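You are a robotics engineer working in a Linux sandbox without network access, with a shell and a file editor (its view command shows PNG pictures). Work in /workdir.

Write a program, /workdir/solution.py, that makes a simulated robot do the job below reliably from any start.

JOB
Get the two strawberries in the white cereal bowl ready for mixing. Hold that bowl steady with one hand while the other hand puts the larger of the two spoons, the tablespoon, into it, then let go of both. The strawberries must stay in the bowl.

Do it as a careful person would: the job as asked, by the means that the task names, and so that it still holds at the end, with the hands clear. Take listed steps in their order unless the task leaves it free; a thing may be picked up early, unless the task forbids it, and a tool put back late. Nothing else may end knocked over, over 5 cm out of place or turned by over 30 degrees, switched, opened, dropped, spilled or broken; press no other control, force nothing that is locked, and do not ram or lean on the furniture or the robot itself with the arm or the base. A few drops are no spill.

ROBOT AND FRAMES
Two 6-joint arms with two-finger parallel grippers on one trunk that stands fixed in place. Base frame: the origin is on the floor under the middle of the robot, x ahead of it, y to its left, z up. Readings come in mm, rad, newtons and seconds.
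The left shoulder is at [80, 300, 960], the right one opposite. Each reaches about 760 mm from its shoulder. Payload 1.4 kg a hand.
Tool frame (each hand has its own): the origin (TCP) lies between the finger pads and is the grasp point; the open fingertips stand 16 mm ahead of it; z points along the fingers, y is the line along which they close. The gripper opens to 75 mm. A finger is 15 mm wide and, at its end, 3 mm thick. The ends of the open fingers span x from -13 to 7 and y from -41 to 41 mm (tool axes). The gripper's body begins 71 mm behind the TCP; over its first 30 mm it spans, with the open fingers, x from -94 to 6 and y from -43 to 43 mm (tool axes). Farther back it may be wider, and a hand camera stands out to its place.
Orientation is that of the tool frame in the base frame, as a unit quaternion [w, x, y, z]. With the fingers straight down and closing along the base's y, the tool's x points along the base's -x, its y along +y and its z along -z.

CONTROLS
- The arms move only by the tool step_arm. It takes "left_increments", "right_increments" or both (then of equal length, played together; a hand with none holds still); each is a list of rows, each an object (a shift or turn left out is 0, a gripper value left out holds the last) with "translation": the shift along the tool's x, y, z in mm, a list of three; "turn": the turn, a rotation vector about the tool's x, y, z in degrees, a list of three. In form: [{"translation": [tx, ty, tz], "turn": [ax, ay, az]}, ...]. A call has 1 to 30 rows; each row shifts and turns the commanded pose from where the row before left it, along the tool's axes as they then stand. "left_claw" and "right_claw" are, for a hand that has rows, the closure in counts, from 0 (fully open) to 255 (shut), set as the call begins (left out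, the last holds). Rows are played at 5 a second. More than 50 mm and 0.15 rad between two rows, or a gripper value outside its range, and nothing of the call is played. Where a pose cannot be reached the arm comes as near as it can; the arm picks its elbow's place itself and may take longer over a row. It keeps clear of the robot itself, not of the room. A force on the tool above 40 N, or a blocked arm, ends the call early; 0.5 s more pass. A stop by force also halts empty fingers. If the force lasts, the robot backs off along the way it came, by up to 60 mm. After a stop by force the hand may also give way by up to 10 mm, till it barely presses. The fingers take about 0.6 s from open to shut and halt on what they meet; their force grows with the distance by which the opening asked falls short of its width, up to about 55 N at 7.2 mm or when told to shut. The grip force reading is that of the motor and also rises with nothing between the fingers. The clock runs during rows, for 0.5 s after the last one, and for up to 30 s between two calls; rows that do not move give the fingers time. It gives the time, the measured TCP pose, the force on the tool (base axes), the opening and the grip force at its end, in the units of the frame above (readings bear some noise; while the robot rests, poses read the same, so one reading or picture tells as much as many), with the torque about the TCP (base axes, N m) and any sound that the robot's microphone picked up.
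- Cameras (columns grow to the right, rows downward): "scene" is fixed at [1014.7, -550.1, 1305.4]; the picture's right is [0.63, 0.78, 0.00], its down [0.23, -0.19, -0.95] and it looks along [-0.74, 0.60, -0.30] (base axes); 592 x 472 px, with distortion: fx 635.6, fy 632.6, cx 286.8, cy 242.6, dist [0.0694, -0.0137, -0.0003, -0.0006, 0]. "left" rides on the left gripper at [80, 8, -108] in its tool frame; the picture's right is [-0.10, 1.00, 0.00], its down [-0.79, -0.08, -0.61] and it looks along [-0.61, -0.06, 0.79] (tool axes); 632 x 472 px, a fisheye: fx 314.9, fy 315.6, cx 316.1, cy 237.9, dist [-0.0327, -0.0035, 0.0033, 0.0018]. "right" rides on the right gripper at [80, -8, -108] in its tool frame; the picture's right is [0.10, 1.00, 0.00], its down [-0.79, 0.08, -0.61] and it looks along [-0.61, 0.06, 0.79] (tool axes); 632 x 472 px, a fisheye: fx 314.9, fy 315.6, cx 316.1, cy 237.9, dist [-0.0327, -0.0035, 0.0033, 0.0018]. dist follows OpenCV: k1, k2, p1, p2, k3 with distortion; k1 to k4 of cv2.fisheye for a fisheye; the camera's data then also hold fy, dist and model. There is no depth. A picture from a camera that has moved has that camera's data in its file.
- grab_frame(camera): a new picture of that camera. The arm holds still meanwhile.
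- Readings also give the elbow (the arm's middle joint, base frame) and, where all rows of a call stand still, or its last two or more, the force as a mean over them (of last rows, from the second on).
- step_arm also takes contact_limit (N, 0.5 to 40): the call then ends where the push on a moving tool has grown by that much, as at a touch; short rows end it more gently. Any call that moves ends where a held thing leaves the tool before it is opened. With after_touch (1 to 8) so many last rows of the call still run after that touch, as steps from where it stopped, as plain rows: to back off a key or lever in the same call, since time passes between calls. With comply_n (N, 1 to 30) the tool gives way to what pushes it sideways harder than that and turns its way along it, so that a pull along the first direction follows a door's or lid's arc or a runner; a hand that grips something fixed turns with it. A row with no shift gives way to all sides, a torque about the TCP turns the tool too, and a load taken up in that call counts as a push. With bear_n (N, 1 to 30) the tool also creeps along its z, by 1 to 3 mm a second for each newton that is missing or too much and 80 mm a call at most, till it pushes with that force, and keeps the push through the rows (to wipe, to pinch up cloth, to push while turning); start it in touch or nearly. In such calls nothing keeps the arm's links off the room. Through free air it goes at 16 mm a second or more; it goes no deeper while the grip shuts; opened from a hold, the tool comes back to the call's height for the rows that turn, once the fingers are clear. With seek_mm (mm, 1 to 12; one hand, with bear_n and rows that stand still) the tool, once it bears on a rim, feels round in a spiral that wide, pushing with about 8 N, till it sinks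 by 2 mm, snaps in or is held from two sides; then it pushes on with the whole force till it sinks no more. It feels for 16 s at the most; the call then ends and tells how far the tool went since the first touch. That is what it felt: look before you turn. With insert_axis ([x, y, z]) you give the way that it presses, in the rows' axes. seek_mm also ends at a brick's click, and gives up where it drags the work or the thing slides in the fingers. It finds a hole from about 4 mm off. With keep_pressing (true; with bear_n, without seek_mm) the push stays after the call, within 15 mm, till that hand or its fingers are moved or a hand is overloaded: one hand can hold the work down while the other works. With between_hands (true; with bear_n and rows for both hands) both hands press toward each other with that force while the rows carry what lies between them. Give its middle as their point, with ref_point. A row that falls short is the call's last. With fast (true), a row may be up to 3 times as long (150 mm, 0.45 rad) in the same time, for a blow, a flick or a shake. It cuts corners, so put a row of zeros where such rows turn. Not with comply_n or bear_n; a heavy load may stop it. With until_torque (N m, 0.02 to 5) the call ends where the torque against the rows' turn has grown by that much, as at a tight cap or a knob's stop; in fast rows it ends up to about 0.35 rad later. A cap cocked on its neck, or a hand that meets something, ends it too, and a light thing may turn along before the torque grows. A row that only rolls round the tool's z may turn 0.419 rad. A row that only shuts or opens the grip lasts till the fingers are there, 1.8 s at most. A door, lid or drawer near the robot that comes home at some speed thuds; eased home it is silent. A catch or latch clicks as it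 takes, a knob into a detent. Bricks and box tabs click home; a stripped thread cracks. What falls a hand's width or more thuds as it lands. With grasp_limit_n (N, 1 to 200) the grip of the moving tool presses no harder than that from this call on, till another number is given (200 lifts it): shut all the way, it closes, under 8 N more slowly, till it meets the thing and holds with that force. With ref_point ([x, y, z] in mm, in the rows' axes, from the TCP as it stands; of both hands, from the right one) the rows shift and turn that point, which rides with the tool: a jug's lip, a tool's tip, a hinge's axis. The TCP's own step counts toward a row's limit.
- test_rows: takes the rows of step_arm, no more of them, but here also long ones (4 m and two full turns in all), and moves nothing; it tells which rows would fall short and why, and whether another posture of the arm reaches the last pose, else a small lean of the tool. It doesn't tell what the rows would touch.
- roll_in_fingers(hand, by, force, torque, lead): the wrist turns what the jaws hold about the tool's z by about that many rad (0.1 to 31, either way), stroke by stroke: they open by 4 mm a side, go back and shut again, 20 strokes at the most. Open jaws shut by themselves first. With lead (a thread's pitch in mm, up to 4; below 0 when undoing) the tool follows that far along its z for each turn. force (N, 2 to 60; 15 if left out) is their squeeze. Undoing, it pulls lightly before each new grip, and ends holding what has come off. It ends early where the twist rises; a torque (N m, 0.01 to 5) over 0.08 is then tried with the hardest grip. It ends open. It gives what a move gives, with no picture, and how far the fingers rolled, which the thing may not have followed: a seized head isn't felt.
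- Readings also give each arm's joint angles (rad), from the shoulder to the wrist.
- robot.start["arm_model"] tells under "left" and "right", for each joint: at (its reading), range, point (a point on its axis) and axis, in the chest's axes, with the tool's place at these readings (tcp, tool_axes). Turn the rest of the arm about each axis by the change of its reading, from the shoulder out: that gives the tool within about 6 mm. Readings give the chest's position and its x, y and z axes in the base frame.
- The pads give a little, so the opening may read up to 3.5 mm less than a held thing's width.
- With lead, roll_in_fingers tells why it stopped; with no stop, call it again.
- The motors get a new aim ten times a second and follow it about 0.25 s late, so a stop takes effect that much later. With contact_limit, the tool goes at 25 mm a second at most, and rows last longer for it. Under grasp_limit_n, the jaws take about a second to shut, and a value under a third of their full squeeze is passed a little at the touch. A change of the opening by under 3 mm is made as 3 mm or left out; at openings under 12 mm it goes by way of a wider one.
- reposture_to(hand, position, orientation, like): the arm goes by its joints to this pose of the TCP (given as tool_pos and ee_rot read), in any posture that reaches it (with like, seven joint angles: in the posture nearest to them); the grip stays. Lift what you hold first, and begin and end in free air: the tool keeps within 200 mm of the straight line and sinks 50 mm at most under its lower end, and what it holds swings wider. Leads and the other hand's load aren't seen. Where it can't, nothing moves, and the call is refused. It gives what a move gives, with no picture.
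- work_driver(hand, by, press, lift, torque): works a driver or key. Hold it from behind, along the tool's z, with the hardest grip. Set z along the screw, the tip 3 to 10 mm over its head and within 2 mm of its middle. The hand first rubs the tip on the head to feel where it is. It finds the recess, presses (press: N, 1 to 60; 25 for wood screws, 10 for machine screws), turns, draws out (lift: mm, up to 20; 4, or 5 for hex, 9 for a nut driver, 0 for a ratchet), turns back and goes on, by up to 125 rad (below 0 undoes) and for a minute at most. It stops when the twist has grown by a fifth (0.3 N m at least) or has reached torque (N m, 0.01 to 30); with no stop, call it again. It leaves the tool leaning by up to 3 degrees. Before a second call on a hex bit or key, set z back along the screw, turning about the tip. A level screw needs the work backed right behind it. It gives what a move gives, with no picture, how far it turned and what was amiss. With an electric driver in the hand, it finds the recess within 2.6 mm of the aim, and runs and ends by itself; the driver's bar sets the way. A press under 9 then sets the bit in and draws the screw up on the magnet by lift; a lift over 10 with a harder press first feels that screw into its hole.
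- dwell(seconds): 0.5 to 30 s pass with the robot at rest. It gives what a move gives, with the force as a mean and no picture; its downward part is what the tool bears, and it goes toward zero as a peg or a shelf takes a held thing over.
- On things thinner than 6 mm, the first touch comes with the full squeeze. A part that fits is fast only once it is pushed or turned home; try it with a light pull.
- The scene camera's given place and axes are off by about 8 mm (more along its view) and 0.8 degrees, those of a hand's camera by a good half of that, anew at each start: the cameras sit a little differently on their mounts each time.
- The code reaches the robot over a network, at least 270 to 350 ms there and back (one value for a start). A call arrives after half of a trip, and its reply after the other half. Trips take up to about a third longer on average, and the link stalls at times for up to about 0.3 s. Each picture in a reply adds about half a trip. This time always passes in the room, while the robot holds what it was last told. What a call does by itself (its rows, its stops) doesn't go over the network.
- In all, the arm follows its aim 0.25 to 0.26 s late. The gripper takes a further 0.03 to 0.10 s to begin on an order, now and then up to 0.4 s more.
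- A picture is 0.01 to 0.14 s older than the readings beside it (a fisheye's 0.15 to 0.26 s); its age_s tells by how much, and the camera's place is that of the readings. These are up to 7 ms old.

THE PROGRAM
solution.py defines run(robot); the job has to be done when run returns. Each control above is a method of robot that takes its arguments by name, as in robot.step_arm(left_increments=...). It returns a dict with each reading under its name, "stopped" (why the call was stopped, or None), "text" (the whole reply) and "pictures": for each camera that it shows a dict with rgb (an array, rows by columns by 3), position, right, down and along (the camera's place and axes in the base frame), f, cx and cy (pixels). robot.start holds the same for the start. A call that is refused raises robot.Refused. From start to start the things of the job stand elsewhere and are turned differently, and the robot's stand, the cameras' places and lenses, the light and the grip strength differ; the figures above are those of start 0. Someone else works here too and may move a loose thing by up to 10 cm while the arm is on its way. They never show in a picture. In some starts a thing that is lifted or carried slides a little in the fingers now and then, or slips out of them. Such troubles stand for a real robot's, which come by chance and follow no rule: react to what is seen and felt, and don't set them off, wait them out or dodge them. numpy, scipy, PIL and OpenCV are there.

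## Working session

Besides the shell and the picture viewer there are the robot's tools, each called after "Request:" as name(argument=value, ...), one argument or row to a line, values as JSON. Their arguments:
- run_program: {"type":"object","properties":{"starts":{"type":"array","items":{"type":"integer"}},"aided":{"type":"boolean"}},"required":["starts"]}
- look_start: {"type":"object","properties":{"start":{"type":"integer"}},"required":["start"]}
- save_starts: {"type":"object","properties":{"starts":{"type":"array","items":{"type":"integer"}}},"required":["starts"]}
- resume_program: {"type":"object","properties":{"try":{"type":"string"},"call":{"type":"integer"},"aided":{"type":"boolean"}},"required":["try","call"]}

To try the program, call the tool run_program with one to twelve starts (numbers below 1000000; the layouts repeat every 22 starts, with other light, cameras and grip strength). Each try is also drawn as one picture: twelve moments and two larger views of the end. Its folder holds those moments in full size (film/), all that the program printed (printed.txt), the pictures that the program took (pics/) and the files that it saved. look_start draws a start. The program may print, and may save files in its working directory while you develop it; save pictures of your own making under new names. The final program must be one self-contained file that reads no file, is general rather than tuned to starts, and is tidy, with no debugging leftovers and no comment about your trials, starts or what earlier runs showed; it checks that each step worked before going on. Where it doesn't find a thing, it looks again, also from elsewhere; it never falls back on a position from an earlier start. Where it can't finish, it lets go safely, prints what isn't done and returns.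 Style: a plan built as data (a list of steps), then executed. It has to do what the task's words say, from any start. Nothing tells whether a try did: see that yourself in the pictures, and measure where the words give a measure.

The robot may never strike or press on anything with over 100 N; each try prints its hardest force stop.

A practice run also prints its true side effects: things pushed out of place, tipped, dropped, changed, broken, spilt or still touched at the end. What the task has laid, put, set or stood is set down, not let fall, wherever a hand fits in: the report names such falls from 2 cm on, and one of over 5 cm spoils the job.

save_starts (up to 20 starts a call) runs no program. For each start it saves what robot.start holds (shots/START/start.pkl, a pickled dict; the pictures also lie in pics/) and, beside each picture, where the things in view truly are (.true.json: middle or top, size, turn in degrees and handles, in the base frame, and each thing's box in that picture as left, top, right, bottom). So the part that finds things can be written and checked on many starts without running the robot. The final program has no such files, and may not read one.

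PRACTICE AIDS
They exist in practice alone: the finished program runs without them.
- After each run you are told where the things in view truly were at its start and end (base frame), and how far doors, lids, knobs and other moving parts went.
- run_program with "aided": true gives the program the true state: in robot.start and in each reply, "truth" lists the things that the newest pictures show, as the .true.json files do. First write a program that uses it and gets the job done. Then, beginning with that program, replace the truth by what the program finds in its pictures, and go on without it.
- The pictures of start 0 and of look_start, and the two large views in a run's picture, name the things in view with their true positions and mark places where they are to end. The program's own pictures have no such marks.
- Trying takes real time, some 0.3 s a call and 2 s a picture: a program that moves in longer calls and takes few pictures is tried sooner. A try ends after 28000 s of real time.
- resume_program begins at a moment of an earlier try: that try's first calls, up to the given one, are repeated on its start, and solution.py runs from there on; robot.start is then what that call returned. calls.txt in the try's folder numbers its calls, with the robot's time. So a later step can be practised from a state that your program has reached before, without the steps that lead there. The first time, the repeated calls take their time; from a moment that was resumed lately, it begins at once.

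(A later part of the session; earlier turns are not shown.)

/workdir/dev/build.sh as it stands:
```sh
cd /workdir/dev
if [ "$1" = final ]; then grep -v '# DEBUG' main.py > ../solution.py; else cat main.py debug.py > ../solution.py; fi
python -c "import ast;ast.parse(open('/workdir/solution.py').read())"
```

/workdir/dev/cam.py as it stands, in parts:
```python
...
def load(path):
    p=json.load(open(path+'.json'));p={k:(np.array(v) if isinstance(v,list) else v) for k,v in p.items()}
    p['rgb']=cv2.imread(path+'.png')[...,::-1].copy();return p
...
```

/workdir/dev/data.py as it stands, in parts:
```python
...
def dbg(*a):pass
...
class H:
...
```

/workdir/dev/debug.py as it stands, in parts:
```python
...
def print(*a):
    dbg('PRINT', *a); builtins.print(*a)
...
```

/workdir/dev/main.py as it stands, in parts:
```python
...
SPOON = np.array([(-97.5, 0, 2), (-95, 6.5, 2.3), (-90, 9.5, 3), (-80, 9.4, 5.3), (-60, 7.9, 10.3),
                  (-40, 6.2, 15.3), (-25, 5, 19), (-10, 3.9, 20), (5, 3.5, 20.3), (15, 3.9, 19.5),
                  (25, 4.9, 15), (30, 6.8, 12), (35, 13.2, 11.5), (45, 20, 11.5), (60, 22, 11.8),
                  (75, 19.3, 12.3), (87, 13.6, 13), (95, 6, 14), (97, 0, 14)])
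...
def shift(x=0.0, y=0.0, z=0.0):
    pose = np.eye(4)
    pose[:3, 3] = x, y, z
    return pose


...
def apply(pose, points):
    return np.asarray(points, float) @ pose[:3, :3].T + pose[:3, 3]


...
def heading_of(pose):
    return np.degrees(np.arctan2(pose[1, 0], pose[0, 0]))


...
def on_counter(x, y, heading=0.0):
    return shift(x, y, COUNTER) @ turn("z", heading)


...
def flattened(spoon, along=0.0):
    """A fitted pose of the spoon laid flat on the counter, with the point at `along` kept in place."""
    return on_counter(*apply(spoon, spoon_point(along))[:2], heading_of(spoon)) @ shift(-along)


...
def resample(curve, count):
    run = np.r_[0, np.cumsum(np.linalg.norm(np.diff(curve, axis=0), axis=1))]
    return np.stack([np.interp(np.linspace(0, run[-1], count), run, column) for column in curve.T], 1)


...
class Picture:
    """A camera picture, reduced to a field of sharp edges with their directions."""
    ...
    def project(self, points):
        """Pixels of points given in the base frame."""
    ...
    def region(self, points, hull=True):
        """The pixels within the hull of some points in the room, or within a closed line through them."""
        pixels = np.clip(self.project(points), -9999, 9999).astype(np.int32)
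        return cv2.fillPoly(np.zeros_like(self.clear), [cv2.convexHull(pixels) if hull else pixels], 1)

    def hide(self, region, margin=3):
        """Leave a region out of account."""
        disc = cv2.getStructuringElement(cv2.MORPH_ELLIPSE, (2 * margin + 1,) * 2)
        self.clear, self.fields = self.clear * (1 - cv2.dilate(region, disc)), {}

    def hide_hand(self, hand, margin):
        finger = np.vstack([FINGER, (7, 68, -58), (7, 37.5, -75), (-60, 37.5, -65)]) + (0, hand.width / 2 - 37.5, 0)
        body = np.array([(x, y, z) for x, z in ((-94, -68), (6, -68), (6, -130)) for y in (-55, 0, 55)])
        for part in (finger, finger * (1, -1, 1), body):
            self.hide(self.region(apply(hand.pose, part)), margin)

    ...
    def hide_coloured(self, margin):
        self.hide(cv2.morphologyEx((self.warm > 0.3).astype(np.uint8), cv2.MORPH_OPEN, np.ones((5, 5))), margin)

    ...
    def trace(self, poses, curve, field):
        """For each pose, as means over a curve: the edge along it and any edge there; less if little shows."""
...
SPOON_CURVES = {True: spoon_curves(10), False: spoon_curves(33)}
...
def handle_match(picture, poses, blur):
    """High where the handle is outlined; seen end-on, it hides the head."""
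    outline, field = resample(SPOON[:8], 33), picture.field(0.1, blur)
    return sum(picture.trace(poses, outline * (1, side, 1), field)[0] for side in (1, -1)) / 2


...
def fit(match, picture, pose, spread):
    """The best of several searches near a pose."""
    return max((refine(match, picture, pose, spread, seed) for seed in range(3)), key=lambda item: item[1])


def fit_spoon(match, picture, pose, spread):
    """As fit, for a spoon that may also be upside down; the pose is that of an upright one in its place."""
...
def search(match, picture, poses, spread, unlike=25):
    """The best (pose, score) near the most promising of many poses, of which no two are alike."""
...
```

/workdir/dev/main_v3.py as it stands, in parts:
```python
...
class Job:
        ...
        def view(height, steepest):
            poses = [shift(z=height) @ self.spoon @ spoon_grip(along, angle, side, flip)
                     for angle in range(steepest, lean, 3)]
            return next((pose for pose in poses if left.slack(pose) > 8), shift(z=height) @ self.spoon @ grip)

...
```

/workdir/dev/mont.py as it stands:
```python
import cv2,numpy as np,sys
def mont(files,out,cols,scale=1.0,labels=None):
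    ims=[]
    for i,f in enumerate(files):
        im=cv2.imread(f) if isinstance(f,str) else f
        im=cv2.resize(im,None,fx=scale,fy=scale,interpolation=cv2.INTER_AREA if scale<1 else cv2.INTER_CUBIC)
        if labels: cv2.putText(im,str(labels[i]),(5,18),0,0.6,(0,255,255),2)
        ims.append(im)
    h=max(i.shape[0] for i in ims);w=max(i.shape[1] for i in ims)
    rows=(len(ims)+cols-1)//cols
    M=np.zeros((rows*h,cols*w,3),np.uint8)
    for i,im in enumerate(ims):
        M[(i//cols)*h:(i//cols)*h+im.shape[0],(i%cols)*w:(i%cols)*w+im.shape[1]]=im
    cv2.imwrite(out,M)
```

Request:
run_program(
  starts=[186,198,199,200,207,212,213,217],
  aided=true,
)

```text
start 186: the program ran to its end; ended at 106 s after 55 calls; force stops 0; side effects: none; picture: runs/016_start186/film.png
truly, at the start (base frame, mm): tablespoon middle [459.0, 51.0, 910.0], turned -10.0 degrees; dessert bowl middle [500.0, -150.0, 934.0], turned -90.0 degrees; strawberry middle [482.0, -157.0, 921.0], turned -62.0 degrees; right island cupboard door middle [429.0, -229.0, 511.0], turned to 0.0 degrees (shut 0.0, open 108.0); left island cupboard door middle [429.0, 129.0, 511.0], turned to 0.0 degrees (shut 0.0, open 108.0); top cutlery unit drawer middle [628.0, 532.0, 780.0], slid to 0.0 (shut 0.0, open 475.0)
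truly, at the end (base frame, mm): tablespoon middle [473.0, -103.0, 957.0], turned -55.0 degrees; dessert bowl middle [502.0, -152.0, 934.0], turned -94.0 degrees; strawberry middle [488.0, -170.0, 922.0], turned -71.0 degrees; strawberry middle [518.0, -139.0, 921.0], turned -83.0 degrees; strawberry slice middle [772.0, -86.0, 964.0], turned -121.0 degrees; strawberry slice middle [766.0, -43.0, 958.0], turned 0.0 degrees; strawberry slice middle [776.0, -66.0, 956.0], turned 68.0 degrees; strawberry slice middle [796.0, -80.0, 958.0], turned 11.0 degrees; strawberry slice middle [777.0, -27.0, 956.0], turned 157.0 degrees; strawberry slice middle [803.0, -81.0, 942.0], turned -104.0 degrees; strawberry slice middle [804.0, -41.0, 959.0], turned -82.0 degrees; strawberry slice middle [816.0, -78.0, 955.0], turned -32.0 degrees; glass bowl middle [807.0, -46.0, 943.0], turned -90.0 degrees; cutting board middle [800.0, -50.0, 909.0], turned -90.0 degrees; strawberry slice middle [822.0, -55.0, 960.0], turned 126.0 degrees; strawberry slice middle [807.0, -18.0, 956.0], turned 110.0 degrees
truly, parts that move: right island cupboard door turns from 0 (shut) to 108 (open) degrees: 0 at the start, 0 to 0 on the way, 0 at the end; left island cupboard door turns from 0 (shut) to 108 (open) degrees: 0 at the start, 0 to 0 on the way, 0 at the end; top cutlery unit drawer slides from 0 (shut) to 475 (open) mm: 0 at the start, 0 to 0 on the way, 0 at the end; top utensil unit drawer slides from 0 (shut) to 475 (open) mm: 0 at the start, 0 to 0 on the way, 0 at the end
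Done: the tablespoon is in the bowl with the strawberries.

start 198: the program ran to its end; ended at 227 s after 111 calls; force stops 0; side effects: none; picture: runs/016_start198/film.png
truly, at the start (base frame, mm): tablespoon middle [513.0, 151.0, 910.0], turned -126.0 degrees; dessert bowl middle [600.0, -100.0, 934.0], turned -90.0 degrees; strawberry middle [582.0, -107.0, 921.0], turned -62.0 degrees; left island cupboard door middle [529.0, 179.0, 511.0], turned to 0.0 degrees (shut 0.0, open 108.0); right island cupboard door middle [529.0, -179.0, 511.0], turned to 0.0 degrees (shut 0.0, open 108.0); top utensil unit drawer middle [728.0, -582.0, 780.0], slid to 0.0 (shut 0.0, open 475.0); top cutlery unit drawer middle [728.0, 582.0, 780.0], slid to 0.0 (shut 0.0, open 475.0)
truly, at the end (base frame, mm): tablespoon middle [568.0, -50.0, 957.0], turned -57.0 degrees; dessert bowl middle [600.0, -100.0, 934.0], turned -90.0 degrees; strawberry middle [580.0, -107.0, 921.0], turned -69.0 degrees; strawberry middle [616.0, -86.0, 921.0], turned -79.0 degrees; strawberry slice middle [872.0, -36.0, 964.0], turned -121.0 degrees; cutting board middle [900.0, 0.0, 909.0], turned -90.0 degrees; glass bowl middle [907.0, 4.0, 943.0], turned -90.0 degrees; strawberry slice middle [907.0, 32.0, 956.0], turned 110.0 degrees; teaspoon middle [815.0, -400.0, 907.0], turned -15.0 degrees; strawberry slice middle [935.0, 2.0, 970.0], turned -155.0 degrees
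truly, parts that move: left island cupboard door turns from 0 (shut) to 108 (open) degrees: 0 at the start, 0 to 0 on the way, 0 at the end; right island cupboard door turns from 0 (shut) to 108 (open) degrees: 0 at the start, 0 to 0 on the way, 0 at the end; top utensil unit drawer slides from 0 (shut) to 475 (open) mm: 0 at the start, 0 to 0 on the way, 0 at the end; top cutlery unit drawer slides from 0 (shut) to 475 (open) mm: 0 at the start, 0 to 0 on the way, 0 at the end; clamshell lid turns from 0 (shut) to 180 (open) degrees: 180 at the start, 180 to 180 on the way, 180 at the end
Could not lay the tablespoon handy: the tablespoon is no longer where it lay.
Done: the tablespoon is in the bowl with the strawberries.

start 199: the program ran to its end; ended at 153 s after 76 calls; force stops 0; side effects: none; picture: runs/016_start199/film.png
truly, at the start (base frame, mm): tablespoon middle [532.0, 95.0, 910.0], turned -137.0 degrees; dessert bowl middle [500.0, -150.0, 934.0], turned -90.0 degrees; strawberry middle [482.0, -157.0, 921.0], turned -62.0 degrees; strawberry middle [516.0, -136.0, 921.0], turned -79.0 degrees; right island cupboard door middle [429.0, -229.0, 511.0], turned to 0.0 degrees (shut 0.0, open 108.0); left island cupboard door middle [429.0, 129.0, 511.0], turned to 0.0 degrees (shut 0.0, open 108.0); top cutlery unit drawer middle [628.0, 532.0, 780.0], slid to 0.0 (shut 0.0, open 475.0)
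truly, at the end (base frame, mm): tablespoon middle [479.0, -112.0, 954.0], turned -57.0 degrees; dessert bowl middle [501.0, -150.0, 934.0], turned -91.0 degrees; strawberry middle [481.0, -156.0, 921.0], turned -64.0 degrees; strawberry middle [516.0, -136.0, 921.0], turned -75.0 degrees; strawberry slice middle [772.0, -86.0, 964.0], turned -121.0 degrees; strawberry slice middle [804.0, -41.0, 959.0], turned -82.0 degrees; glass bowl middle [807.0, -46.0, 943.0], turned -90.0 degrees; cutting board middle [800.0, -50.0, 909.0], turned -90.0 degrees; strawberry slice middle [807.0, -18.0, 956.0], turned 110.0 degrees; strawberry slice middle [822.0, -55.0, 960.0], turned 126.0 degrees; strawberry slice middle [835.0, -48.0, 970.0], turned -155.0 degrees; strawberry slice middle [837.0, -31.0, 955.0], turned 4.0 degrees; strawberry slice middle [844.0, -34.0, 960.0], turned 86.0 degrees; teaspoon middle [715.0, -450.0, 907.0], turned -15.0 degrees
truly, parts that move: right island cupboard door turns from 0 (shut) to 108 (open) degrees: 0 at the start, 0 to 0 on the way, 0 at the end; left island cupboard door turns from 0 (shut) to 108 (open) degrees: 0 at the start, 0 to 0 on the way, 0 at the end; top cutlery unit drawer slides from 0 (shut) to 475 (open) mm: 0 at the start, 0 to 0 on the way, 0 at the end; top utensil unit drawer slides from 0 (shut) to 475 (open) mm: 0 at the start, 0 to 0 on the way, 0 at the end; clamshell lid turns from 0 (shut) to 180 (open) degrees: 180 at the start, 180 to 180 on the way, 180 at the end
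Done: the tablespoon is in the bowl with the strawberries.

start 200: the program ran to its end; ended at 338 s after 156 calls; force stops 0; side effects: none; picture: runs/016_start200/film.png
truly, at the start (base frame, mm): tablespoon middle [468.0, 227.0, 910.0], turned -129.0 degrees; dessert bowl middle [500.0, -100.0, 934.0], turned -90.0 degrees; strawberry middle [482.0, -107.0, 921.0], turned -62.0 degrees; strawberry middle [516.0, -86.0, 921.0], turned -79.0 degrees; right island cupboard door middle [429.0, -179.0, 511.0], turned to 0.0 degrees (shut 0.0, open 108.0); left island cupboard door middle [429.0, 179.0, 511.0], turned to 0.0 degrees (shut 0.0, open 108.0)
truly, at the end (base frame, mm): tablespoon middle [478.0, -63.0, 954.0], turned -54.0 degrees; dessert bowl middle [502.0, -99.0, 934.0], turned -92.0 degrees; strawberry middle [486.0, -113.0, 921.0], turned -66.0 degrees; strawberry middle [517.0, -85.0, 921.0], turned -77.0 degrees; strawberry slice middle [772.0, -36.0, 964.0], turned -121.0 degrees; strawberry slice middle [777.0, 23.0, 956.0], turned 157.0 degrees; strawberry slice middle [804.0, 9.0, 959.0], turned -82.0 degrees; glass bowl middle [807.0, 4.0, 943.0], turned -90.0 degrees; cutting board middle [800.0, 0.0, 909.0], turned -90.0 degrees; strawberry slice middle [822.0, -5.0, 960.0], turned 126.0 degrees; strawberry slice middle [807.0, 32.0, 956.0], turned 110.0 degrees; strawberry slice middle [835.0, 2.0, 970.0], turned -155.0 degrees; strawberry slice middle [837.0, 19.0, 955.0], turned 4.0 degrees; teaspoon middle [715.0, -400.0, 907.0], turned -15.0 degrees; strawberry slice middle [844.0, 16.0, 960.0], turned 86.0 degrees
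truly, parts that move: right island cupboard door turns from 0 (shut) to 108 (open) degrees: 0 at the start, 0 to 0 on the way, 0 at the end; left island cupboard door turns from 0 (shut) to 108 (open) degrees: 0 at the start, 0 to 0 on the way, 0 at the end; top cutlery unit drawer slides from 0 (shut) to 475 (open) mm: 0 at the start, 0 to 0 on the way, 0 at the end; top utensil unit drawer slides from 0 (shut) to 475 (open) mm: 0 at the start, 0 to 0 on the way, 0 at the end; clamshell lid turns from 0 (shut) to 180 (open) degrees: 180 at the start, 180 to 180 on the way, 180 at the end
Could not lay the tablespoon handy: the tablespoon is no longer where it lay.
Could not lay the tablespoon handy: the tablespoon is no longer where it lay.
Could not lay the tablespoon handy: the tablespoon is no longer where it lay.
Could not lay the tablespoon handy: the tablespoon is no longer where it lay.
Could not lay the tablespoon handy: the tablespoon is no longer where it lay.
Could not lay the tablespoon handy: the tablespoon is no longer where it lay.
Could not lay the tablespoon handy: the tablespoon is no longer where it lay.
Done: the tablespoon is in the bowl with the strawberries.

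start 207: the program ran to its end; ended at 150 s after 77 calls; force stops 0; side effects: none; picture: runs/016_start207/film.png
truly, at the start (base frame, mm): tablespoon middle [431.0, 180.0, 910.0], turned 170.0 degrees; dessert bowl middle [500.0, -150.0, 934.0], turned -90.0 degrees; strawberry middle [482.0, -157.0, 921.0], turned -62.0 degrees; strawberry middle [516.0, -136.0, 921.0], turned -79.0 degrees; top cutlery unit drawer middle [628.0, 532.0, 780.0], slid to 0.0 (shut 0.0, open 475.0); right island cupboard door middle [429.0, -229.0, 511.0], turned to 0.0 degrees (shut 0.0, open 108.0); second cutlery unit drawer middle [628.0, 532.0, 637.0], slid to 0.0 (shut 0.0, open 475.0)
truly, at the end (base frame, mm): tablespoon middle [472.0, -116.0, 954.0], turned -58.0 degrees; dessert bowl middle [500.0, -150.0, 934.0], turned -91.0 degrees; strawberry middle [479.0, -155.0, 921.0], turned -63.0 degrees; strawberry middle [516.0, -137.0, 921.0], turned -80.0 degrees; strawberry slice middle [772.0, -86.0, 964.0], turned -121.0 degrees; strawberry slice middle [804.0, -41.0, 959.0], turned -82.0 degrees; glass bowl middle [807.0, -46.0, 943.0], turned -90.0 degrees; cutting board middle [800.0, -50.0, 909.0], turned -90.0 degrees; strawberry slice middle [807.0, -18.0, 956.0], turned 110.0 degrees; strawberry slice middle [822.0, -55.0, 960.0], turned 126.0 degrees; strawberry slice middle [835.0, -48.0, 970.0], turned -155.0 degrees; strawberry slice middle [837.0, -31.0, 955.0], turned 4.0 degrees; strawberry slice middle [844.0, -34.0, 960.0], turned 86.0 degrees; teaspoon middle [715.0, -450.0, 907.0], turned -15.0 degrees
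truly, parts that move: top cutlery unit drawer slides from 0 (shut) to 475 (open) mm: 0 at the start, 0 to 0 on the way, 0 at the end; right island cupboard door turns from 0 (shut) to 108 (open) degrees: 0 at the start, 0 to 0 on the way, 0 at the end; second cutlery unit drawer slides from 0 (shut) to 475 (open) mm: 0 at the start, 0 to 0 on the way, 0 at the end; top utensil unit drawer slides from 0 (shut) to 475 (open) mm: 0 at the start, 0 to 0 on the way, 0 at the end; clamshell lid turns from 0 (shut) to 180 (open) degrees: 180 at the start, 180 to 180 on the way, 180 at the end; left island cupboard door turns from 0 (shut) to 108 (open) degrees: 0 at the start, 0 to 0 on the way, 0 at the end
Done: the tablespoon is in the bowl with the strawberries.

start 212: the program ran to its end; ended at 198 s after 85 calls; force stops 0; side effects: none; picture: runs/016_start212/film.png
truly, at the start (base frame, mm): tablespoon middle [488.0, 67.0, 910.0], turned 172.0 degrees; dessert bowl middle [500.0, -150.0, 934.0], turned -90.0 degrees; strawberry middle [482.0, -157.0, 921.0], turned -62.0 degrees; strawberry middle [516.0, -136.0, 921.0], turned -79.0 degrees; right island cupboard door middle [429.0, -229.0, 511.0], turned to 0.0 degrees (shut 0.0, open 108.0); left island cupboard door middle [429.0, 129.0, 511.0], turned to 0.0 degrees (shut 0.0, open 108.0); top cutlery unit drawer middle [628.0, 532.0, 780.0], slid to 0.0 (shut 0.0, open 475.0)
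truly, at the end (base frame, mm): tablespoon middle [488.0, 67.0, 910.0], turned 172.0 degrees; dessert bowl middle [500.0, -150.0, 934.0], turned -90.0 degrees; strawberry middle [516.0, -136.0, 921.0], turned -79.0 degrees; strawberry middle [482.0, -157.0, 921.0], turned -62.0 degrees; glass bowl middle [807.0, -46.0, 943.0], turned -90.0 degrees; cutting board middle [800.0, -50.0, 909.0], turned -90.0 degrees; strawberry slice middle [835.0, -48.0, 970.0], turned -155.0 degrees; strawberry slice middle [844.0, -34.0, 960.0], turned 86.0 degrees; strawberry top middle [828.0, 240.0, 907.0], turned -90.0 degrees; strawberry top middle [841.0, 215.0, 907.0], turned -84.0 degrees; strawberry top middle [853.0, 250.0, 906.0], turned -34.0 degrees; teaspoon middle [715.0, -450.0, 907.0], turned -15.0 degrees; strawberry top middle [871.0, 229.0, 911.0], turned -111.0 degrees; clamshell lid middle [865.0, 246.0, 913.0], turned to 180.0 degrees (shut 0.0, open 180.0); strawberry top middle [863.0, 280.0, 911.0], turned -90.0 degrees; strawberry top middle [909.0, 231.0, 921.0], turned -116.0 degrees
truly, parts that move: right island cupboard door turns from 0 (shut) to 108 (open) degrees: 0 at the start, 0 to 0 on the way, 0 at the end; left island cupboard door turns from 0 (shut) to 108 (open) degrees: 0 at the start, 0 to 0 on the way, 0 at the end; top cutlery unit drawer slides from 0 (shut) to 475 (open) mm: 0 at the start, 0 to 0 on the way, 0 at the end; top utensil unit drawer slides from 0 (shut) to 475 (open) mm: 0 at the start, 0 to 0 on the way, 0 at the end; clamshell lid turns from 0 (shut) to 180 (open) degrees: 180 at the start, 180 to 180 on the way, 180 at the end
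Could not lay the tablespoon handy: the tablespoon is no longer where it lay.
Could not lay the tablespoon handy: the tablespoon is no longer where it lay.
Could not lay the tablespoon handy: the tablespoon is no longer where it lay.
Could not lay the tablespoon handy: the tablespoon is no longer where it lay.
Could not lay the tablespoon handy: the tablespoon is no longer where it lay.
Could not lay the tablespoon handy: the tablespoon is no longer where it lay.
Could not lay the tablespoon handy: the tablespoon is no longer where it lay.
Could not lay the tablespoon handy: the tablespoon is no longer where it lay.
Not done: lay the tablespoon handy; make room at the bowl; hold the bowl; bring the tablespoon over the bowl; lay the tablespoon in the bowl; let go of the tablespoon; let go of the bowl

start 213: the program ran to its end; ended at 179 s after 85 calls; force stops 0; side effects: none; picture: runs/016_start213/film.png
truly, at the start (base frame, mm): tablespoon middle [420.0, 220.0, 910.0], turned 174.0 degrees; dessert bowl middle [500.0, -50.0, 934.0], turned -90.0 degrees; strawberry middle [482.0, -57.0, 921.0], turned -62.0 degrees; strawberry middle [516.0, -36.0, 921.0], turned -79.0 degrees; right island cupboard door middle [429.0, -129.0, 511.0], turned to 0.0 degrees (shut 0.0, open 108.0); top cutlery unit drawer middle [628.0, 632.0, 780.0], slid to 0.0 (shut 0.0, open 475.0); top utensil unit drawer middle [628.0, -532.0, 780.0], slid to 0.0 (shut 0.0, open 475.0)
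truly, at the end (base frame, mm): tablespoon middle [420.0, 220.0, 910.0], turned 174.0 degrees; dessert bowl middle [500.0, -50.0, 934.0], turned -90.0 degrees; strawberry middle [516.0, -36.0, 921.0], turned -79.0 degrees; strawberry middle [482.0, -57.0, 921.0], turned -62.0 degrees; strawberry slice middle [807.0, 82.0, 956.0], turned 110.0 degrees; teaspoon middle [715.0, -350.0, 907.0], turned -15.0 degrees; glass bowl middle [807.0, 54.0, 943.0], turned -90.0 degrees; cutting board middle [800.0, 50.0, 909.0], turned -90.0 degrees; strawberry top middle [828.0, 340.0, 907.0], turned -90.0 degrees; strawberry top middle [841.0, 315.0, 907.0], turned -84.0 degrees; clamshell lid middle [865.0, 346.0, 913.0], turned to 180.0 degrees (shut 0.0, open 180.0); strawberry top middle [871.0, 329.0, 911.0], turned -111.0 degrees; strawberry top middle [863.0, 380.0, 911.0], turned -90.0 degrees
truly, parts that move: right island cupboard door turns from 0 (shut) to 108 (open) degrees: 0 at the start, 0 to 0 on the way, 0 at the end; top cutlery unit drawer slides from 0 (shut) to 475 (open) mm: 0 at the start, 0 to 0 on the way, 0 at the end; top utensil unit drawer slides from 0 (shut) to 475 (open) mm: 0 at the start, 0 to 0 on the way, 0 at the end; clamshell lid turns from 0 (shut) to 180 (open) degrees: 180 at the start, 180 to 180 on the way, 180 at the end
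Could not lay the tablespoon handy: the tablespoon is no longer where it lay.
Could not lay the tablespoon handy: the tablespoon is no longer where it lay.
Could not lay the tablespoon handy: the tablespoon is no longer where it lay.
Could not lay the tablespoon handy: the tablespoon is no longer where it lay.
Could not lay the tablespoon handy: the tablespoon is no longer where it lay.
Could not lay the tablespoon handy: the tablespoon is no longer where it lay.
Could not lay the tablespoon handy: the tablespoon is no longer where it lay.
Could not lay the tablespoon handy: the tablespoon is no longer where it lay.
Not done: lay the tablespoon handy; make room at the bowl; hold the bowl; bring the tablespoon over the bowl; lay the tablespoon in the bowl; let go of the tablespoon; let go of the bowl

start 217: the program ran to its end; ended at 210 s after 85 calls; force stops 0; side effects: none; picture: runs/016_start217/film.png
truly, at the start (base frame, mm): tablespoon middle [550.0, 121.0, 910.0], turned 101.0 degrees; dessert bowl middle [600.0, -200.0, 934.0], turned -90.0 degrees; strawberry middle [582.0, -207.0, 921.0], turned -62.0 degrees; strawberry middle [616.0, -186.0, 921.0], turned -79.0 degrees; top cutlery unit drawer middle [728.0, 482.0, 780.0], slid to 0.0 (shut 0.0, open 475.0); right island cupboard door middle [529.0, -279.0, 511.0], turned to 0.0 degrees (shut 0.0, open 108.0)
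truly, at the end (base frame, mm): tablespoon middle [550.0, 121.0, 910.0], turned 101.0 degrees; dessert bowl middle [600.0, -200.0, 934.0], turned -90.0 degrees; strawberry middle [616.0, -186.0, 921.0], turned -79.0 degrees; strawberry middle [582.0, -207.0, 921.0], turned -62.0 degrees; glass bowl middle [907.0, -96.0, 943.0], turned -90.0 degrees; cutting board middle [900.0, -100.0, 909.0], turned -90.0 degrees; strawberry slice middle [935.0, -98.0, 970.0], turned -155.0 degrees; clamshell lid middle [965.0, 196.0, 913.0], turned to 180.0 degrees (shut 0.0, open 180.0)
truly, parts that move: top cutlery unit drawer slides from 0 (shut) to 475 (open) mm: 0 at the start, 0 to 0 on the way, 0 at the end; right island cupboard door turns from 0 (shut) to 108 (open) degrees: 0 at the start, 0 to 0 on the way, 0 at the end; clamshell lid turns from 0 (shut) to 180 (open) degrees: 180 at the start, 180 to 180 on the way, 180 at the end; left island cupboard door turns from 0 (shut) to 108 (open) degrees: 0 at the start, 0 to 0 on the way, 0 at the end
Could not lay the tablespoon handy: the tablespoon is no longer where it lay.
Could not lay the tablespoon handy: the tablespoon is no longer where it lay.
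Could not lay the tablespoon handy: the tablespoon is no longer where it lay.
Could not lay the tablespoon handy: the tablespoon is no longer where it lay.
Could not lay the tablespoon handy: the tablespoon is no longer where it lay.
Could not lay the tablespoon handy: the tablespoon is no longer where it lay.
Could not lay the tablespoon handy: the tablespoon is no longer where it lay.
Could not lay the tablespoon handy: the tablespoon is no longer where it lay.
Not done: lay the tablespoon handy; make room at the bowl; hold the bowl; bring the tablespoon over the bowl; lay the tablespoon in the bowl; let go of the tablespoon; let go of the bowl
```

```bash
cd /workdir/dev && python sumry.py 016
```

```text
186 L10 S0.39 way (51,-57,20) s0.47T s0.64F w11.5 t8 r0.63 r0.71 ck0.65/372.27 in0.49 DONE END rel (-29,49) z957 t18 bowl moved (2,-2) y-94.0
198 L0 S0.47 S0.6 shift (-38,5,10,0) -40 88.32 0.3 s0.0T ! the tablespoon is no longer S0.49 S0.48 shift (-52,0,15,0) -40 85.34 0.3 s0.41T s0.44T w13.7 t1 S0.47 shift (-52,20,0,0) -10 57.84 0 s0.46T s0.73F w13.0 t4 S0.48 way (63,-57,20) s0.45T s0.57F w11.2 t1 r0.52 r0.56 ck0.65/152.32 in0.44 DONE END rel (-32,50) z957 t17 bowl moved (0,0) y-90.0
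199 L1 S0.48 shift (-52,-15,10,0) -50 87.7 0.3 s0.42T s0.31T w1.7 t77 S0.42 way (45,-57,14) s0.39T s0.4F w14.2 t3 r0.69 r0.74 ck0.64/365.26 in0.46 DONE END rel (-22,38) z954 t20 bowl moved (1,0) y-91.0
200 L2 S0.52 shift (-52,-15,0,180) 50 -177.21 0 s0.2T s0.19T ! the tablespoon is no longer S0.58 shift (-52,-15,0,180) 50 -177.96 0 s0.17T ! the tablespoon is no longer S0.53 shift (-52,-15,0,180) 50 -178.2 0 s0.15T ! the tablespoon is no longer S0.55 shift (-52,-15,0,180) 50 -177.63 0 s0.21T s0.17T ! the tablespoon is no longer S0.57 shift (-52,-15,0,180) 50 -1785 0 s0.16T ! the tablespoon is no longer S0.53 shift (-52,-15,0,180) 50 -177.95 0 s0.15T ! the tablespoon is no longer S0.5 shift (-52,-15,0,180) 50 -1788 0 s0.15T ! the tablespoon is no longer S0.54 shift (-52,-15,0,180) 50 -177.99 0 s0.23T s0.21T w15.3 t3 S0.46 way (45,-57,20) s0.49T s0.55F w12.7 t5 r0.62 r0.67 ck0.51/375.23 in0.43 DONE END rel (-24,36) z954 t19 bowl moved (2,1) y-92.0
207 L9 S0.47 shift (-52,-10,0,180) 50 -124.38 0 s0.21T s0.21T w15.3 t3 S0.55 way (51,-57,20) s0.43T s0.55F w14.6 t4 r0.71 r0.77 ck0.56/366.27 in0.35 DONE END rel (-28,34) z954 t21 bowl moved (0,0) y-91.0
212 L14 S0.38 shift (-52,-35,0,180) -90 98.18 0 s0.09T ! the tablespoon is no longer S0.47 shift (-52,-30,0,180) -90 995 0 s0.11T ! the tablespoon is no longer S0.55 shift (-52,-30,0,180) -90 98.84 0 s0.12T ! the tablespoon is no longer S0.55 shift (-52,-30,0,180) -90 98.66 0 s0.12T ! the tablespoon is no longer S0.56 shift (-52,-30,0,180) -90 98.79 0 s0.13T ! the tablespoon is no longer S0.52 shift (-52,-30,0,180) -90 98.79 0 s0.14T ! the tablespoon is no longer S0.51 shift (-52,-30,0,180) -90 98.81 0 s0.11T ! the tablespoon is no longer S0.53 shift (-52,-30,0,180) -90 98.71 0 s0.11T ! the tablespoon is no longer ! lay the tablespoon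 handy; m END rel (-12,217) z910 t4 bowl moved (0,0) y-90.0
213 L15 S0.5 shift (-52,-5,5,180) 50 -123.36 0 s0.17T ! the tablespoon is no longer S0.43 shift (-52,-5,5,180) 50 -123.29 0 s0.17T ! the tablespoon is no longer S0.43 shift (-52,-5,5,180) 50 -123.63 0 s0.18T ! the tablespoon is no longer S0.45 shift (-52,-5,5,180) 50 -123.25 0 s0.17T ! the tablespoon is no longer S0.42 shift (-52,-5,5,180) 50 -123.37 0 s0.18T ! the tablespoon is no longer S0.45 shift (-52,-5,5,180) 50 -123.35 0 s0.18T ! the tablespoon is no longer S0.42 shift (-52,-5,5,180) 50 -123.82 0 s0.16T ! the tablespoon is no longer S0.42 shift (-52,-5,0,180) -60 126.6 0 s0.16T ! the tablespoon is no longer ! lay the tablespoon handy; m END rel (-80,270) z910 t4 bowl moved (0,0) y-90.0
217 L19 S0.44 shift (-52,-40,-5,180) 80 -22.24 0 s0.08T ! the tablespoon is no longer S0.45 shift (-52,-40,-5,180) 80 -21.31 0 s0.07T ! the tablespoon is no longer S0.46 shift (-52,-40,-5,180) 80 -22.35 0 s0.11T ! the tablespoon is no longer S0.46 shift (-52,-40,-5,180) 80 -22.35 0 s0.1T ! the tablespoon is no longer S0.45 shift (-52,-40,-5,180) 80 -22.27 0 s0.07T ! the tablespoon is no longer S0.46 shift (-52,-40,-5,180) 80 -21.54 0 s0.07T ! the tablespoon is no longer S0.44 shift (-52,-40,-5,180) 80 -21.95 0 s0.08T ! the tablespoon is no longer S0.44 shift (-52,-40,-5,180) 80 -22.95 0 s0.07T ! the tablespoon is no longer ! lay the tablespoon handy; m END rel (-50,321) z910 t4 bowl moved (0,0) y-90.0
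```

```bash
cd /workdir/dev && cat > t_view.py <<'E'
import pickle,cv2
from mont import mont
ims=[];lab=[]
for n,ks in ((212,(0,)),(213,(0,)),(217,(0,)),(207,(0,1)),(199,(1,))):
    L=[x for x in pickle.load(open(f'../runs/016_start{n}/log.pkl','rb')) if 'sight_spoon' in x[0]]
    for k in ks: ims.append(cv2.convertScaleAbs(L[k][2]['pictures']['left']['rgb'][...,::-1].copy(),alpha=1.3));lab.append(f'{n}:{k}')
mont(ims,'m0.png',3,0.6,lab)
E
python t_view.py; grep -n "def sight_spoon" -A19 main.py
```

```text
596:    def sight_spoon(self, along):
597-        """Correct the spoon's pose from close by. Seen end-on, only its place across the view is sure."""
598-        picture, spread = self.left.look(), (6, 6, 5, 0, 2.5, 3)
599-        sight = picture.eye - self.spoon[:3, 3]
600-        steep = sight[2] > 0.7 * np.hypot(*sight[:2])
601-        if steep:
602-            pose, score = fit_spoon(spoon_match, self.bare(picture), self.spoon, spread)
603-        else:
604-            pose, score = fit_spoon(handle_match, picture, self.spoon, spread)
605-        change = np.linalg.inv(self.spoon @ shift(along)) @ flattened(pose, along) @ shift(along)
606-        dbg("sight_spoon", change[:3, 3], heading_of(change), 'z', apply(pose, spoon_point(along))[2] - COUNTER - spoon_point(along)[2], score, steep)  # DEBUG
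607-        if steep and score > 0.2 and np.linalg.norm(change[:2, 3]) < 25:
608-            self.spoon = self.spoon @ shift(along) @ change @ shift(-along)
609-        elif steep:
610-            raise Trouble("the tablespoon is no longer where it lay")
611-        elif score > 0.33 and abs(change[1, 3]) < 12:
612-            self.spoon = self.spoon @ shift(y=change[1, 3])
613-
614-    def sight_bowl(self):
615-        """The bowl's pose as the right hand sees it, with the tilt that the hand's own unknown lean gives it."""
```

View /workdir/dev/m0.png

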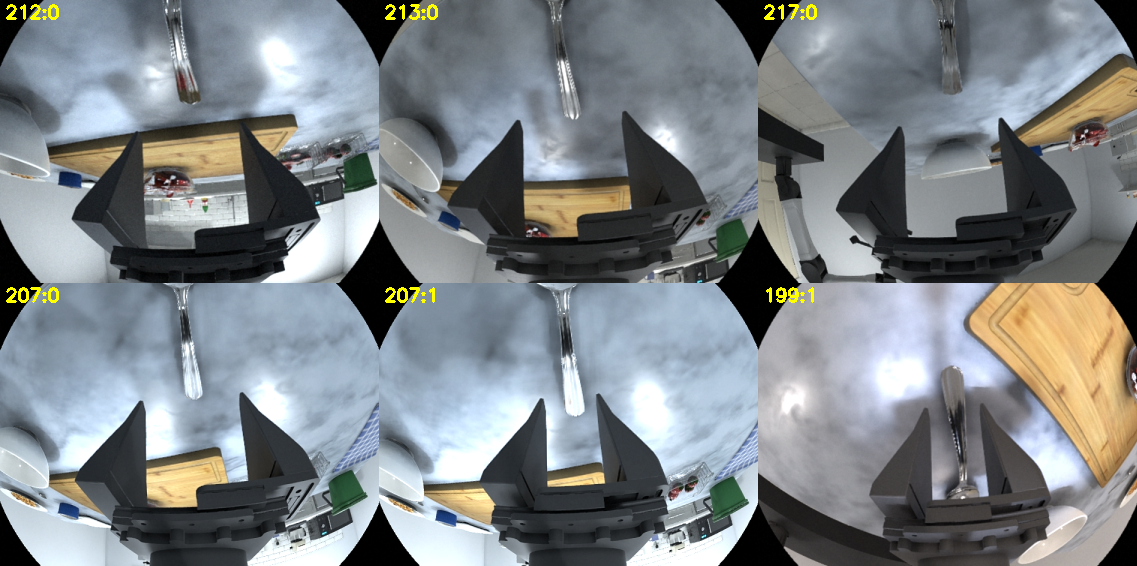

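```bash
cd /workdir/dev && cat > t_close.py <<'E'
from data import *
import re,sys
from multiprocessing import Pool
def hm(n):
    def match(picture,poses,blur):
        outline,field=resample(SPOON[:n],33),picture.field(0.1,blur)
        return sum(picture.trace(poses,outline*(1,side,1),field)[0] for side in (1,-1))/2
    return match
def cases():
    for d in sorted(glob.glob('/workdir/runs/01[456]_*')):
        L=pickle.load(open(d+'/log.pkl','rb'));txt=open(d+'/dbg.txt').read().split('\n');k=0
        mount=[eval(re.match(r'mount left (\[.*?\])',l).group(1)) for l in txt if l.startswith('mount left [')]
        for l in txt:
            if l.startswith('see_spoon'):
                m=re.match(r'see_spoon (\[.*\]) (\S+) (\S+)',l);prior=on_counter(*eval(m[1])[:2],float(m[2]))
            m=re.search(r'pic (\d+) left look<sight_spoon',l)
            if m: i=int(m[1])
            if l.startswith('sight_spoon') and l.endswith('True'):
                k+=1
                if k<=4: yield d[-12:],L[i],mount[0],prior,float(l.split()[-2])
def one(c):
    name,(tag,cam,r,lp,rp,lw,rw),mount,prior,s0=c
    p=Picture(r['pictures']['left'],lp[:3,:3]@np.array(mount));p.hide_hand(H(lp,lw),5);p.hide_coloured(11)
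    sp=(6,6,5,0,2.5,3);rng=np.random.default_rng(int(s0*100))
    head=p.region(apply(prior,np.vstack([SPOON[11:],SPOON[11:]*(1,-1,1)])))
    f,sf=fit(spoon_match,p,prior,sp);h,sh=fit(hm(11),p,prior,sp)
    a=rng.uniform(0,7);off=shift(60*np.cos(a),60*np.sin(a))@prior
    _,sa=fit(hm(11),p,off,sp);_,sb=fit(hm(11),p,prior@shift(55*rng.choice([-1,1])),sp)
    e=(np.linalg.inv(flattened(f,-52)@shift(-52))@flattened(h,-52)@shift(-52));e0=(np.linalg.inv(prior@shift(-52))@flattened(h,-52)@shift(-52))
    return name,s0,sf,sh,sa,sb,e[0,3],e[1,3],heading_of(e),e0[0,3],e0[1,3],heading_of(e0)
R=Pool(2).map(one,list(cases()));A=np.array([r[1:] for r in R])
gone=A[:,0]<0.05;good=A[:,1]>0.3
print(len(R),'gone',A[gone,2].round(2))
print('handle score present',np.percentile(A[~gone,2],[0,5,25,50]).round(2),'moved',np.percentile(A[~gone,3],[50,90,100]).round(2),'moved along',np.percentile(A[~gone,4],[50,90,100]).round(2))
print('vs full',A[good,5:8].mean(0).round(1),A[good,5:8].std(0).round(1),np.abs(A[good,5:8]).max(0).round(1))
for r in [r for r in R if 0.05<r[1]<0.3][::2]: print(r[0],np.round(r[1:4],2),np.round(r[9:],1))
E
python t_close.py
```

```text
multiprocessing.pool.RemoteTraceback: 
"""
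Traceback (most recent call last):
  File "/workdir/dev/t_close.py", line 24, in one
    sp=(6,6,5,0,2.5,3);rng=np.random.default_rng(int(s0*100))
                           ~~~~~~~~~~~~~~~~~~~~~^^^^^^^^^^^^^
  File "numpy/random/_generator.pyx", line 5082, in numpy.random._generator.default_rng
  File "numpy/random/_pcg64.pyx", line 123, in numpy.random._pcg64.PCG64.__init__
  File "numpy/random/bit_generator.pyx", line 535, in numpy.random.bit_generator.BitGenerator.__init__
  File "numpy/random/bit_generator.pyx", line 315, in numpy.random.bit_generator.SeedSequence.__init__
  File "numpy/random/bit_generator.pyx", line 389, in numpy.random.bit_generator.SeedSequence.get_assembled_entropy
  File "numpy/random/bit_generator.pyx", line 140, in numpy.random.bit_generator._coerce_to_uint32_array
  File "numpy/random/bit_generator.pyx", line 70, in numpy.random.bit_generator._int_to_uint32_array
ValueError: expected non-negative integer
"""

The above exception was the direct cause of the following exception:

Traceback (most recent call last):
  File "/workdir/dev/t_close.py", line 31, in <module>
    R=Pool(2).map(one,list(cases()));A=np.array([r[1:] for r in R])
ValueError: expected non-negative integer
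```

```bash
cd /workdir/dev && sed -i 's/int(s0\*100)/abs(int(s0*100))/' t_close.py && python t_close.py
```

```text
71 gone [0.   0.15 0.01 0.   0.  ]
handle score present [0.26 0.33 0.43 0.49] moved [0.01 0.24 0.45] moved along [0.22 0.4  0.56]
vs full [-0.2 -0.2  0.3] [2.7 0.8 0.8] [5.6 2.3 2. ]
014_start173 [0.25 0.25 0.31] [5.2 4.6 3.9]
014_start173 [0.27 0.27 0.33] [-1.7 -3.5  0.2]
015_start187 [0.17 0.17 0.38] [10.9 -8.8 -0. ]
016_start200 [0.19 0.19 0.45] [  1.  -10.9   2. ]
016_start200 [0.15 0.15 0.51] [  2.9 -10.1   0.6]
016_start207 [0.21 0.21 0.53] [-0.7 -0.8  0.2]
016_start212 [0.11 0.11 0.4 ] [-4.  -1.8 -0.1]
016_start212 [0.12 0.12 0.43] [-8.8 -0.5 -0.5]
016_start213 [0.17 0.17 0.5 ] [ 1.6 -1.   1.1]
016_start213 [0.17 0.17 0.49] [ 1.2 -0.4  1. ]
016_start217 [0.07 0.07 0.32] [3.6 2.5 0. ]
016_start217 [0.1  0.1  0.39] [ 4.5 -0.2 -1. ]
```

```bash
cd /workdir/dev && sed -i 's/hm(11)/hm(8)/g' t_close.py && python t_close.py | head -3 && python - <<'E'
s=open('main.py').read()
def rep(a,b,n=1):
    global s
    assert s.count(a)==n,(s.count(a),a)
    s=s.replace(a,b)
rep('''        if steep:
            pose, score = fit_spoon(spoon_match''','''        if steep and picture.shows(apply(self.spoon, np.vstack(SPOON_CURVES[True][2:4]))) > 0.75:
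            pose, score = fit_spoon(spoon_match''')
rep('''    def hide(self, region, margin=3):''','''    def shows(self, points):
        """The share of these points that are in view."""
        return cv2.remap(self.clear, self.project(points)[None].astype(np.float32), None, cv2.INTER_NEAREST).mean()

    def hide(self, region, margin=3):''')
rep('''"""High where the handle is outlined; seen end-on, it hides the head."""''','''"""High where the handle is outlined: for views that do not show the head."""''')
rep('''score, steep)  # DEBUG''','''round(picture.shows(apply(self.spoon, np.vstack(SPOON_CURVES[True][2:4]))), 2), score, steep)  # DEBUG''')
open('main.py','w').write(s)
E
bash build.sh
```

```text
71 gone [0.   0.19 0.   0.   0.  ]
handle score present [0.23 0.33 0.43 0.51] moved [0.01 0.29 0.65] moved along [0.34 0.57 0.72]
vs full [ 0.8 -0.3  0.3] [3.4 0.9 1.3] [9.1 2.8 3.4]
```

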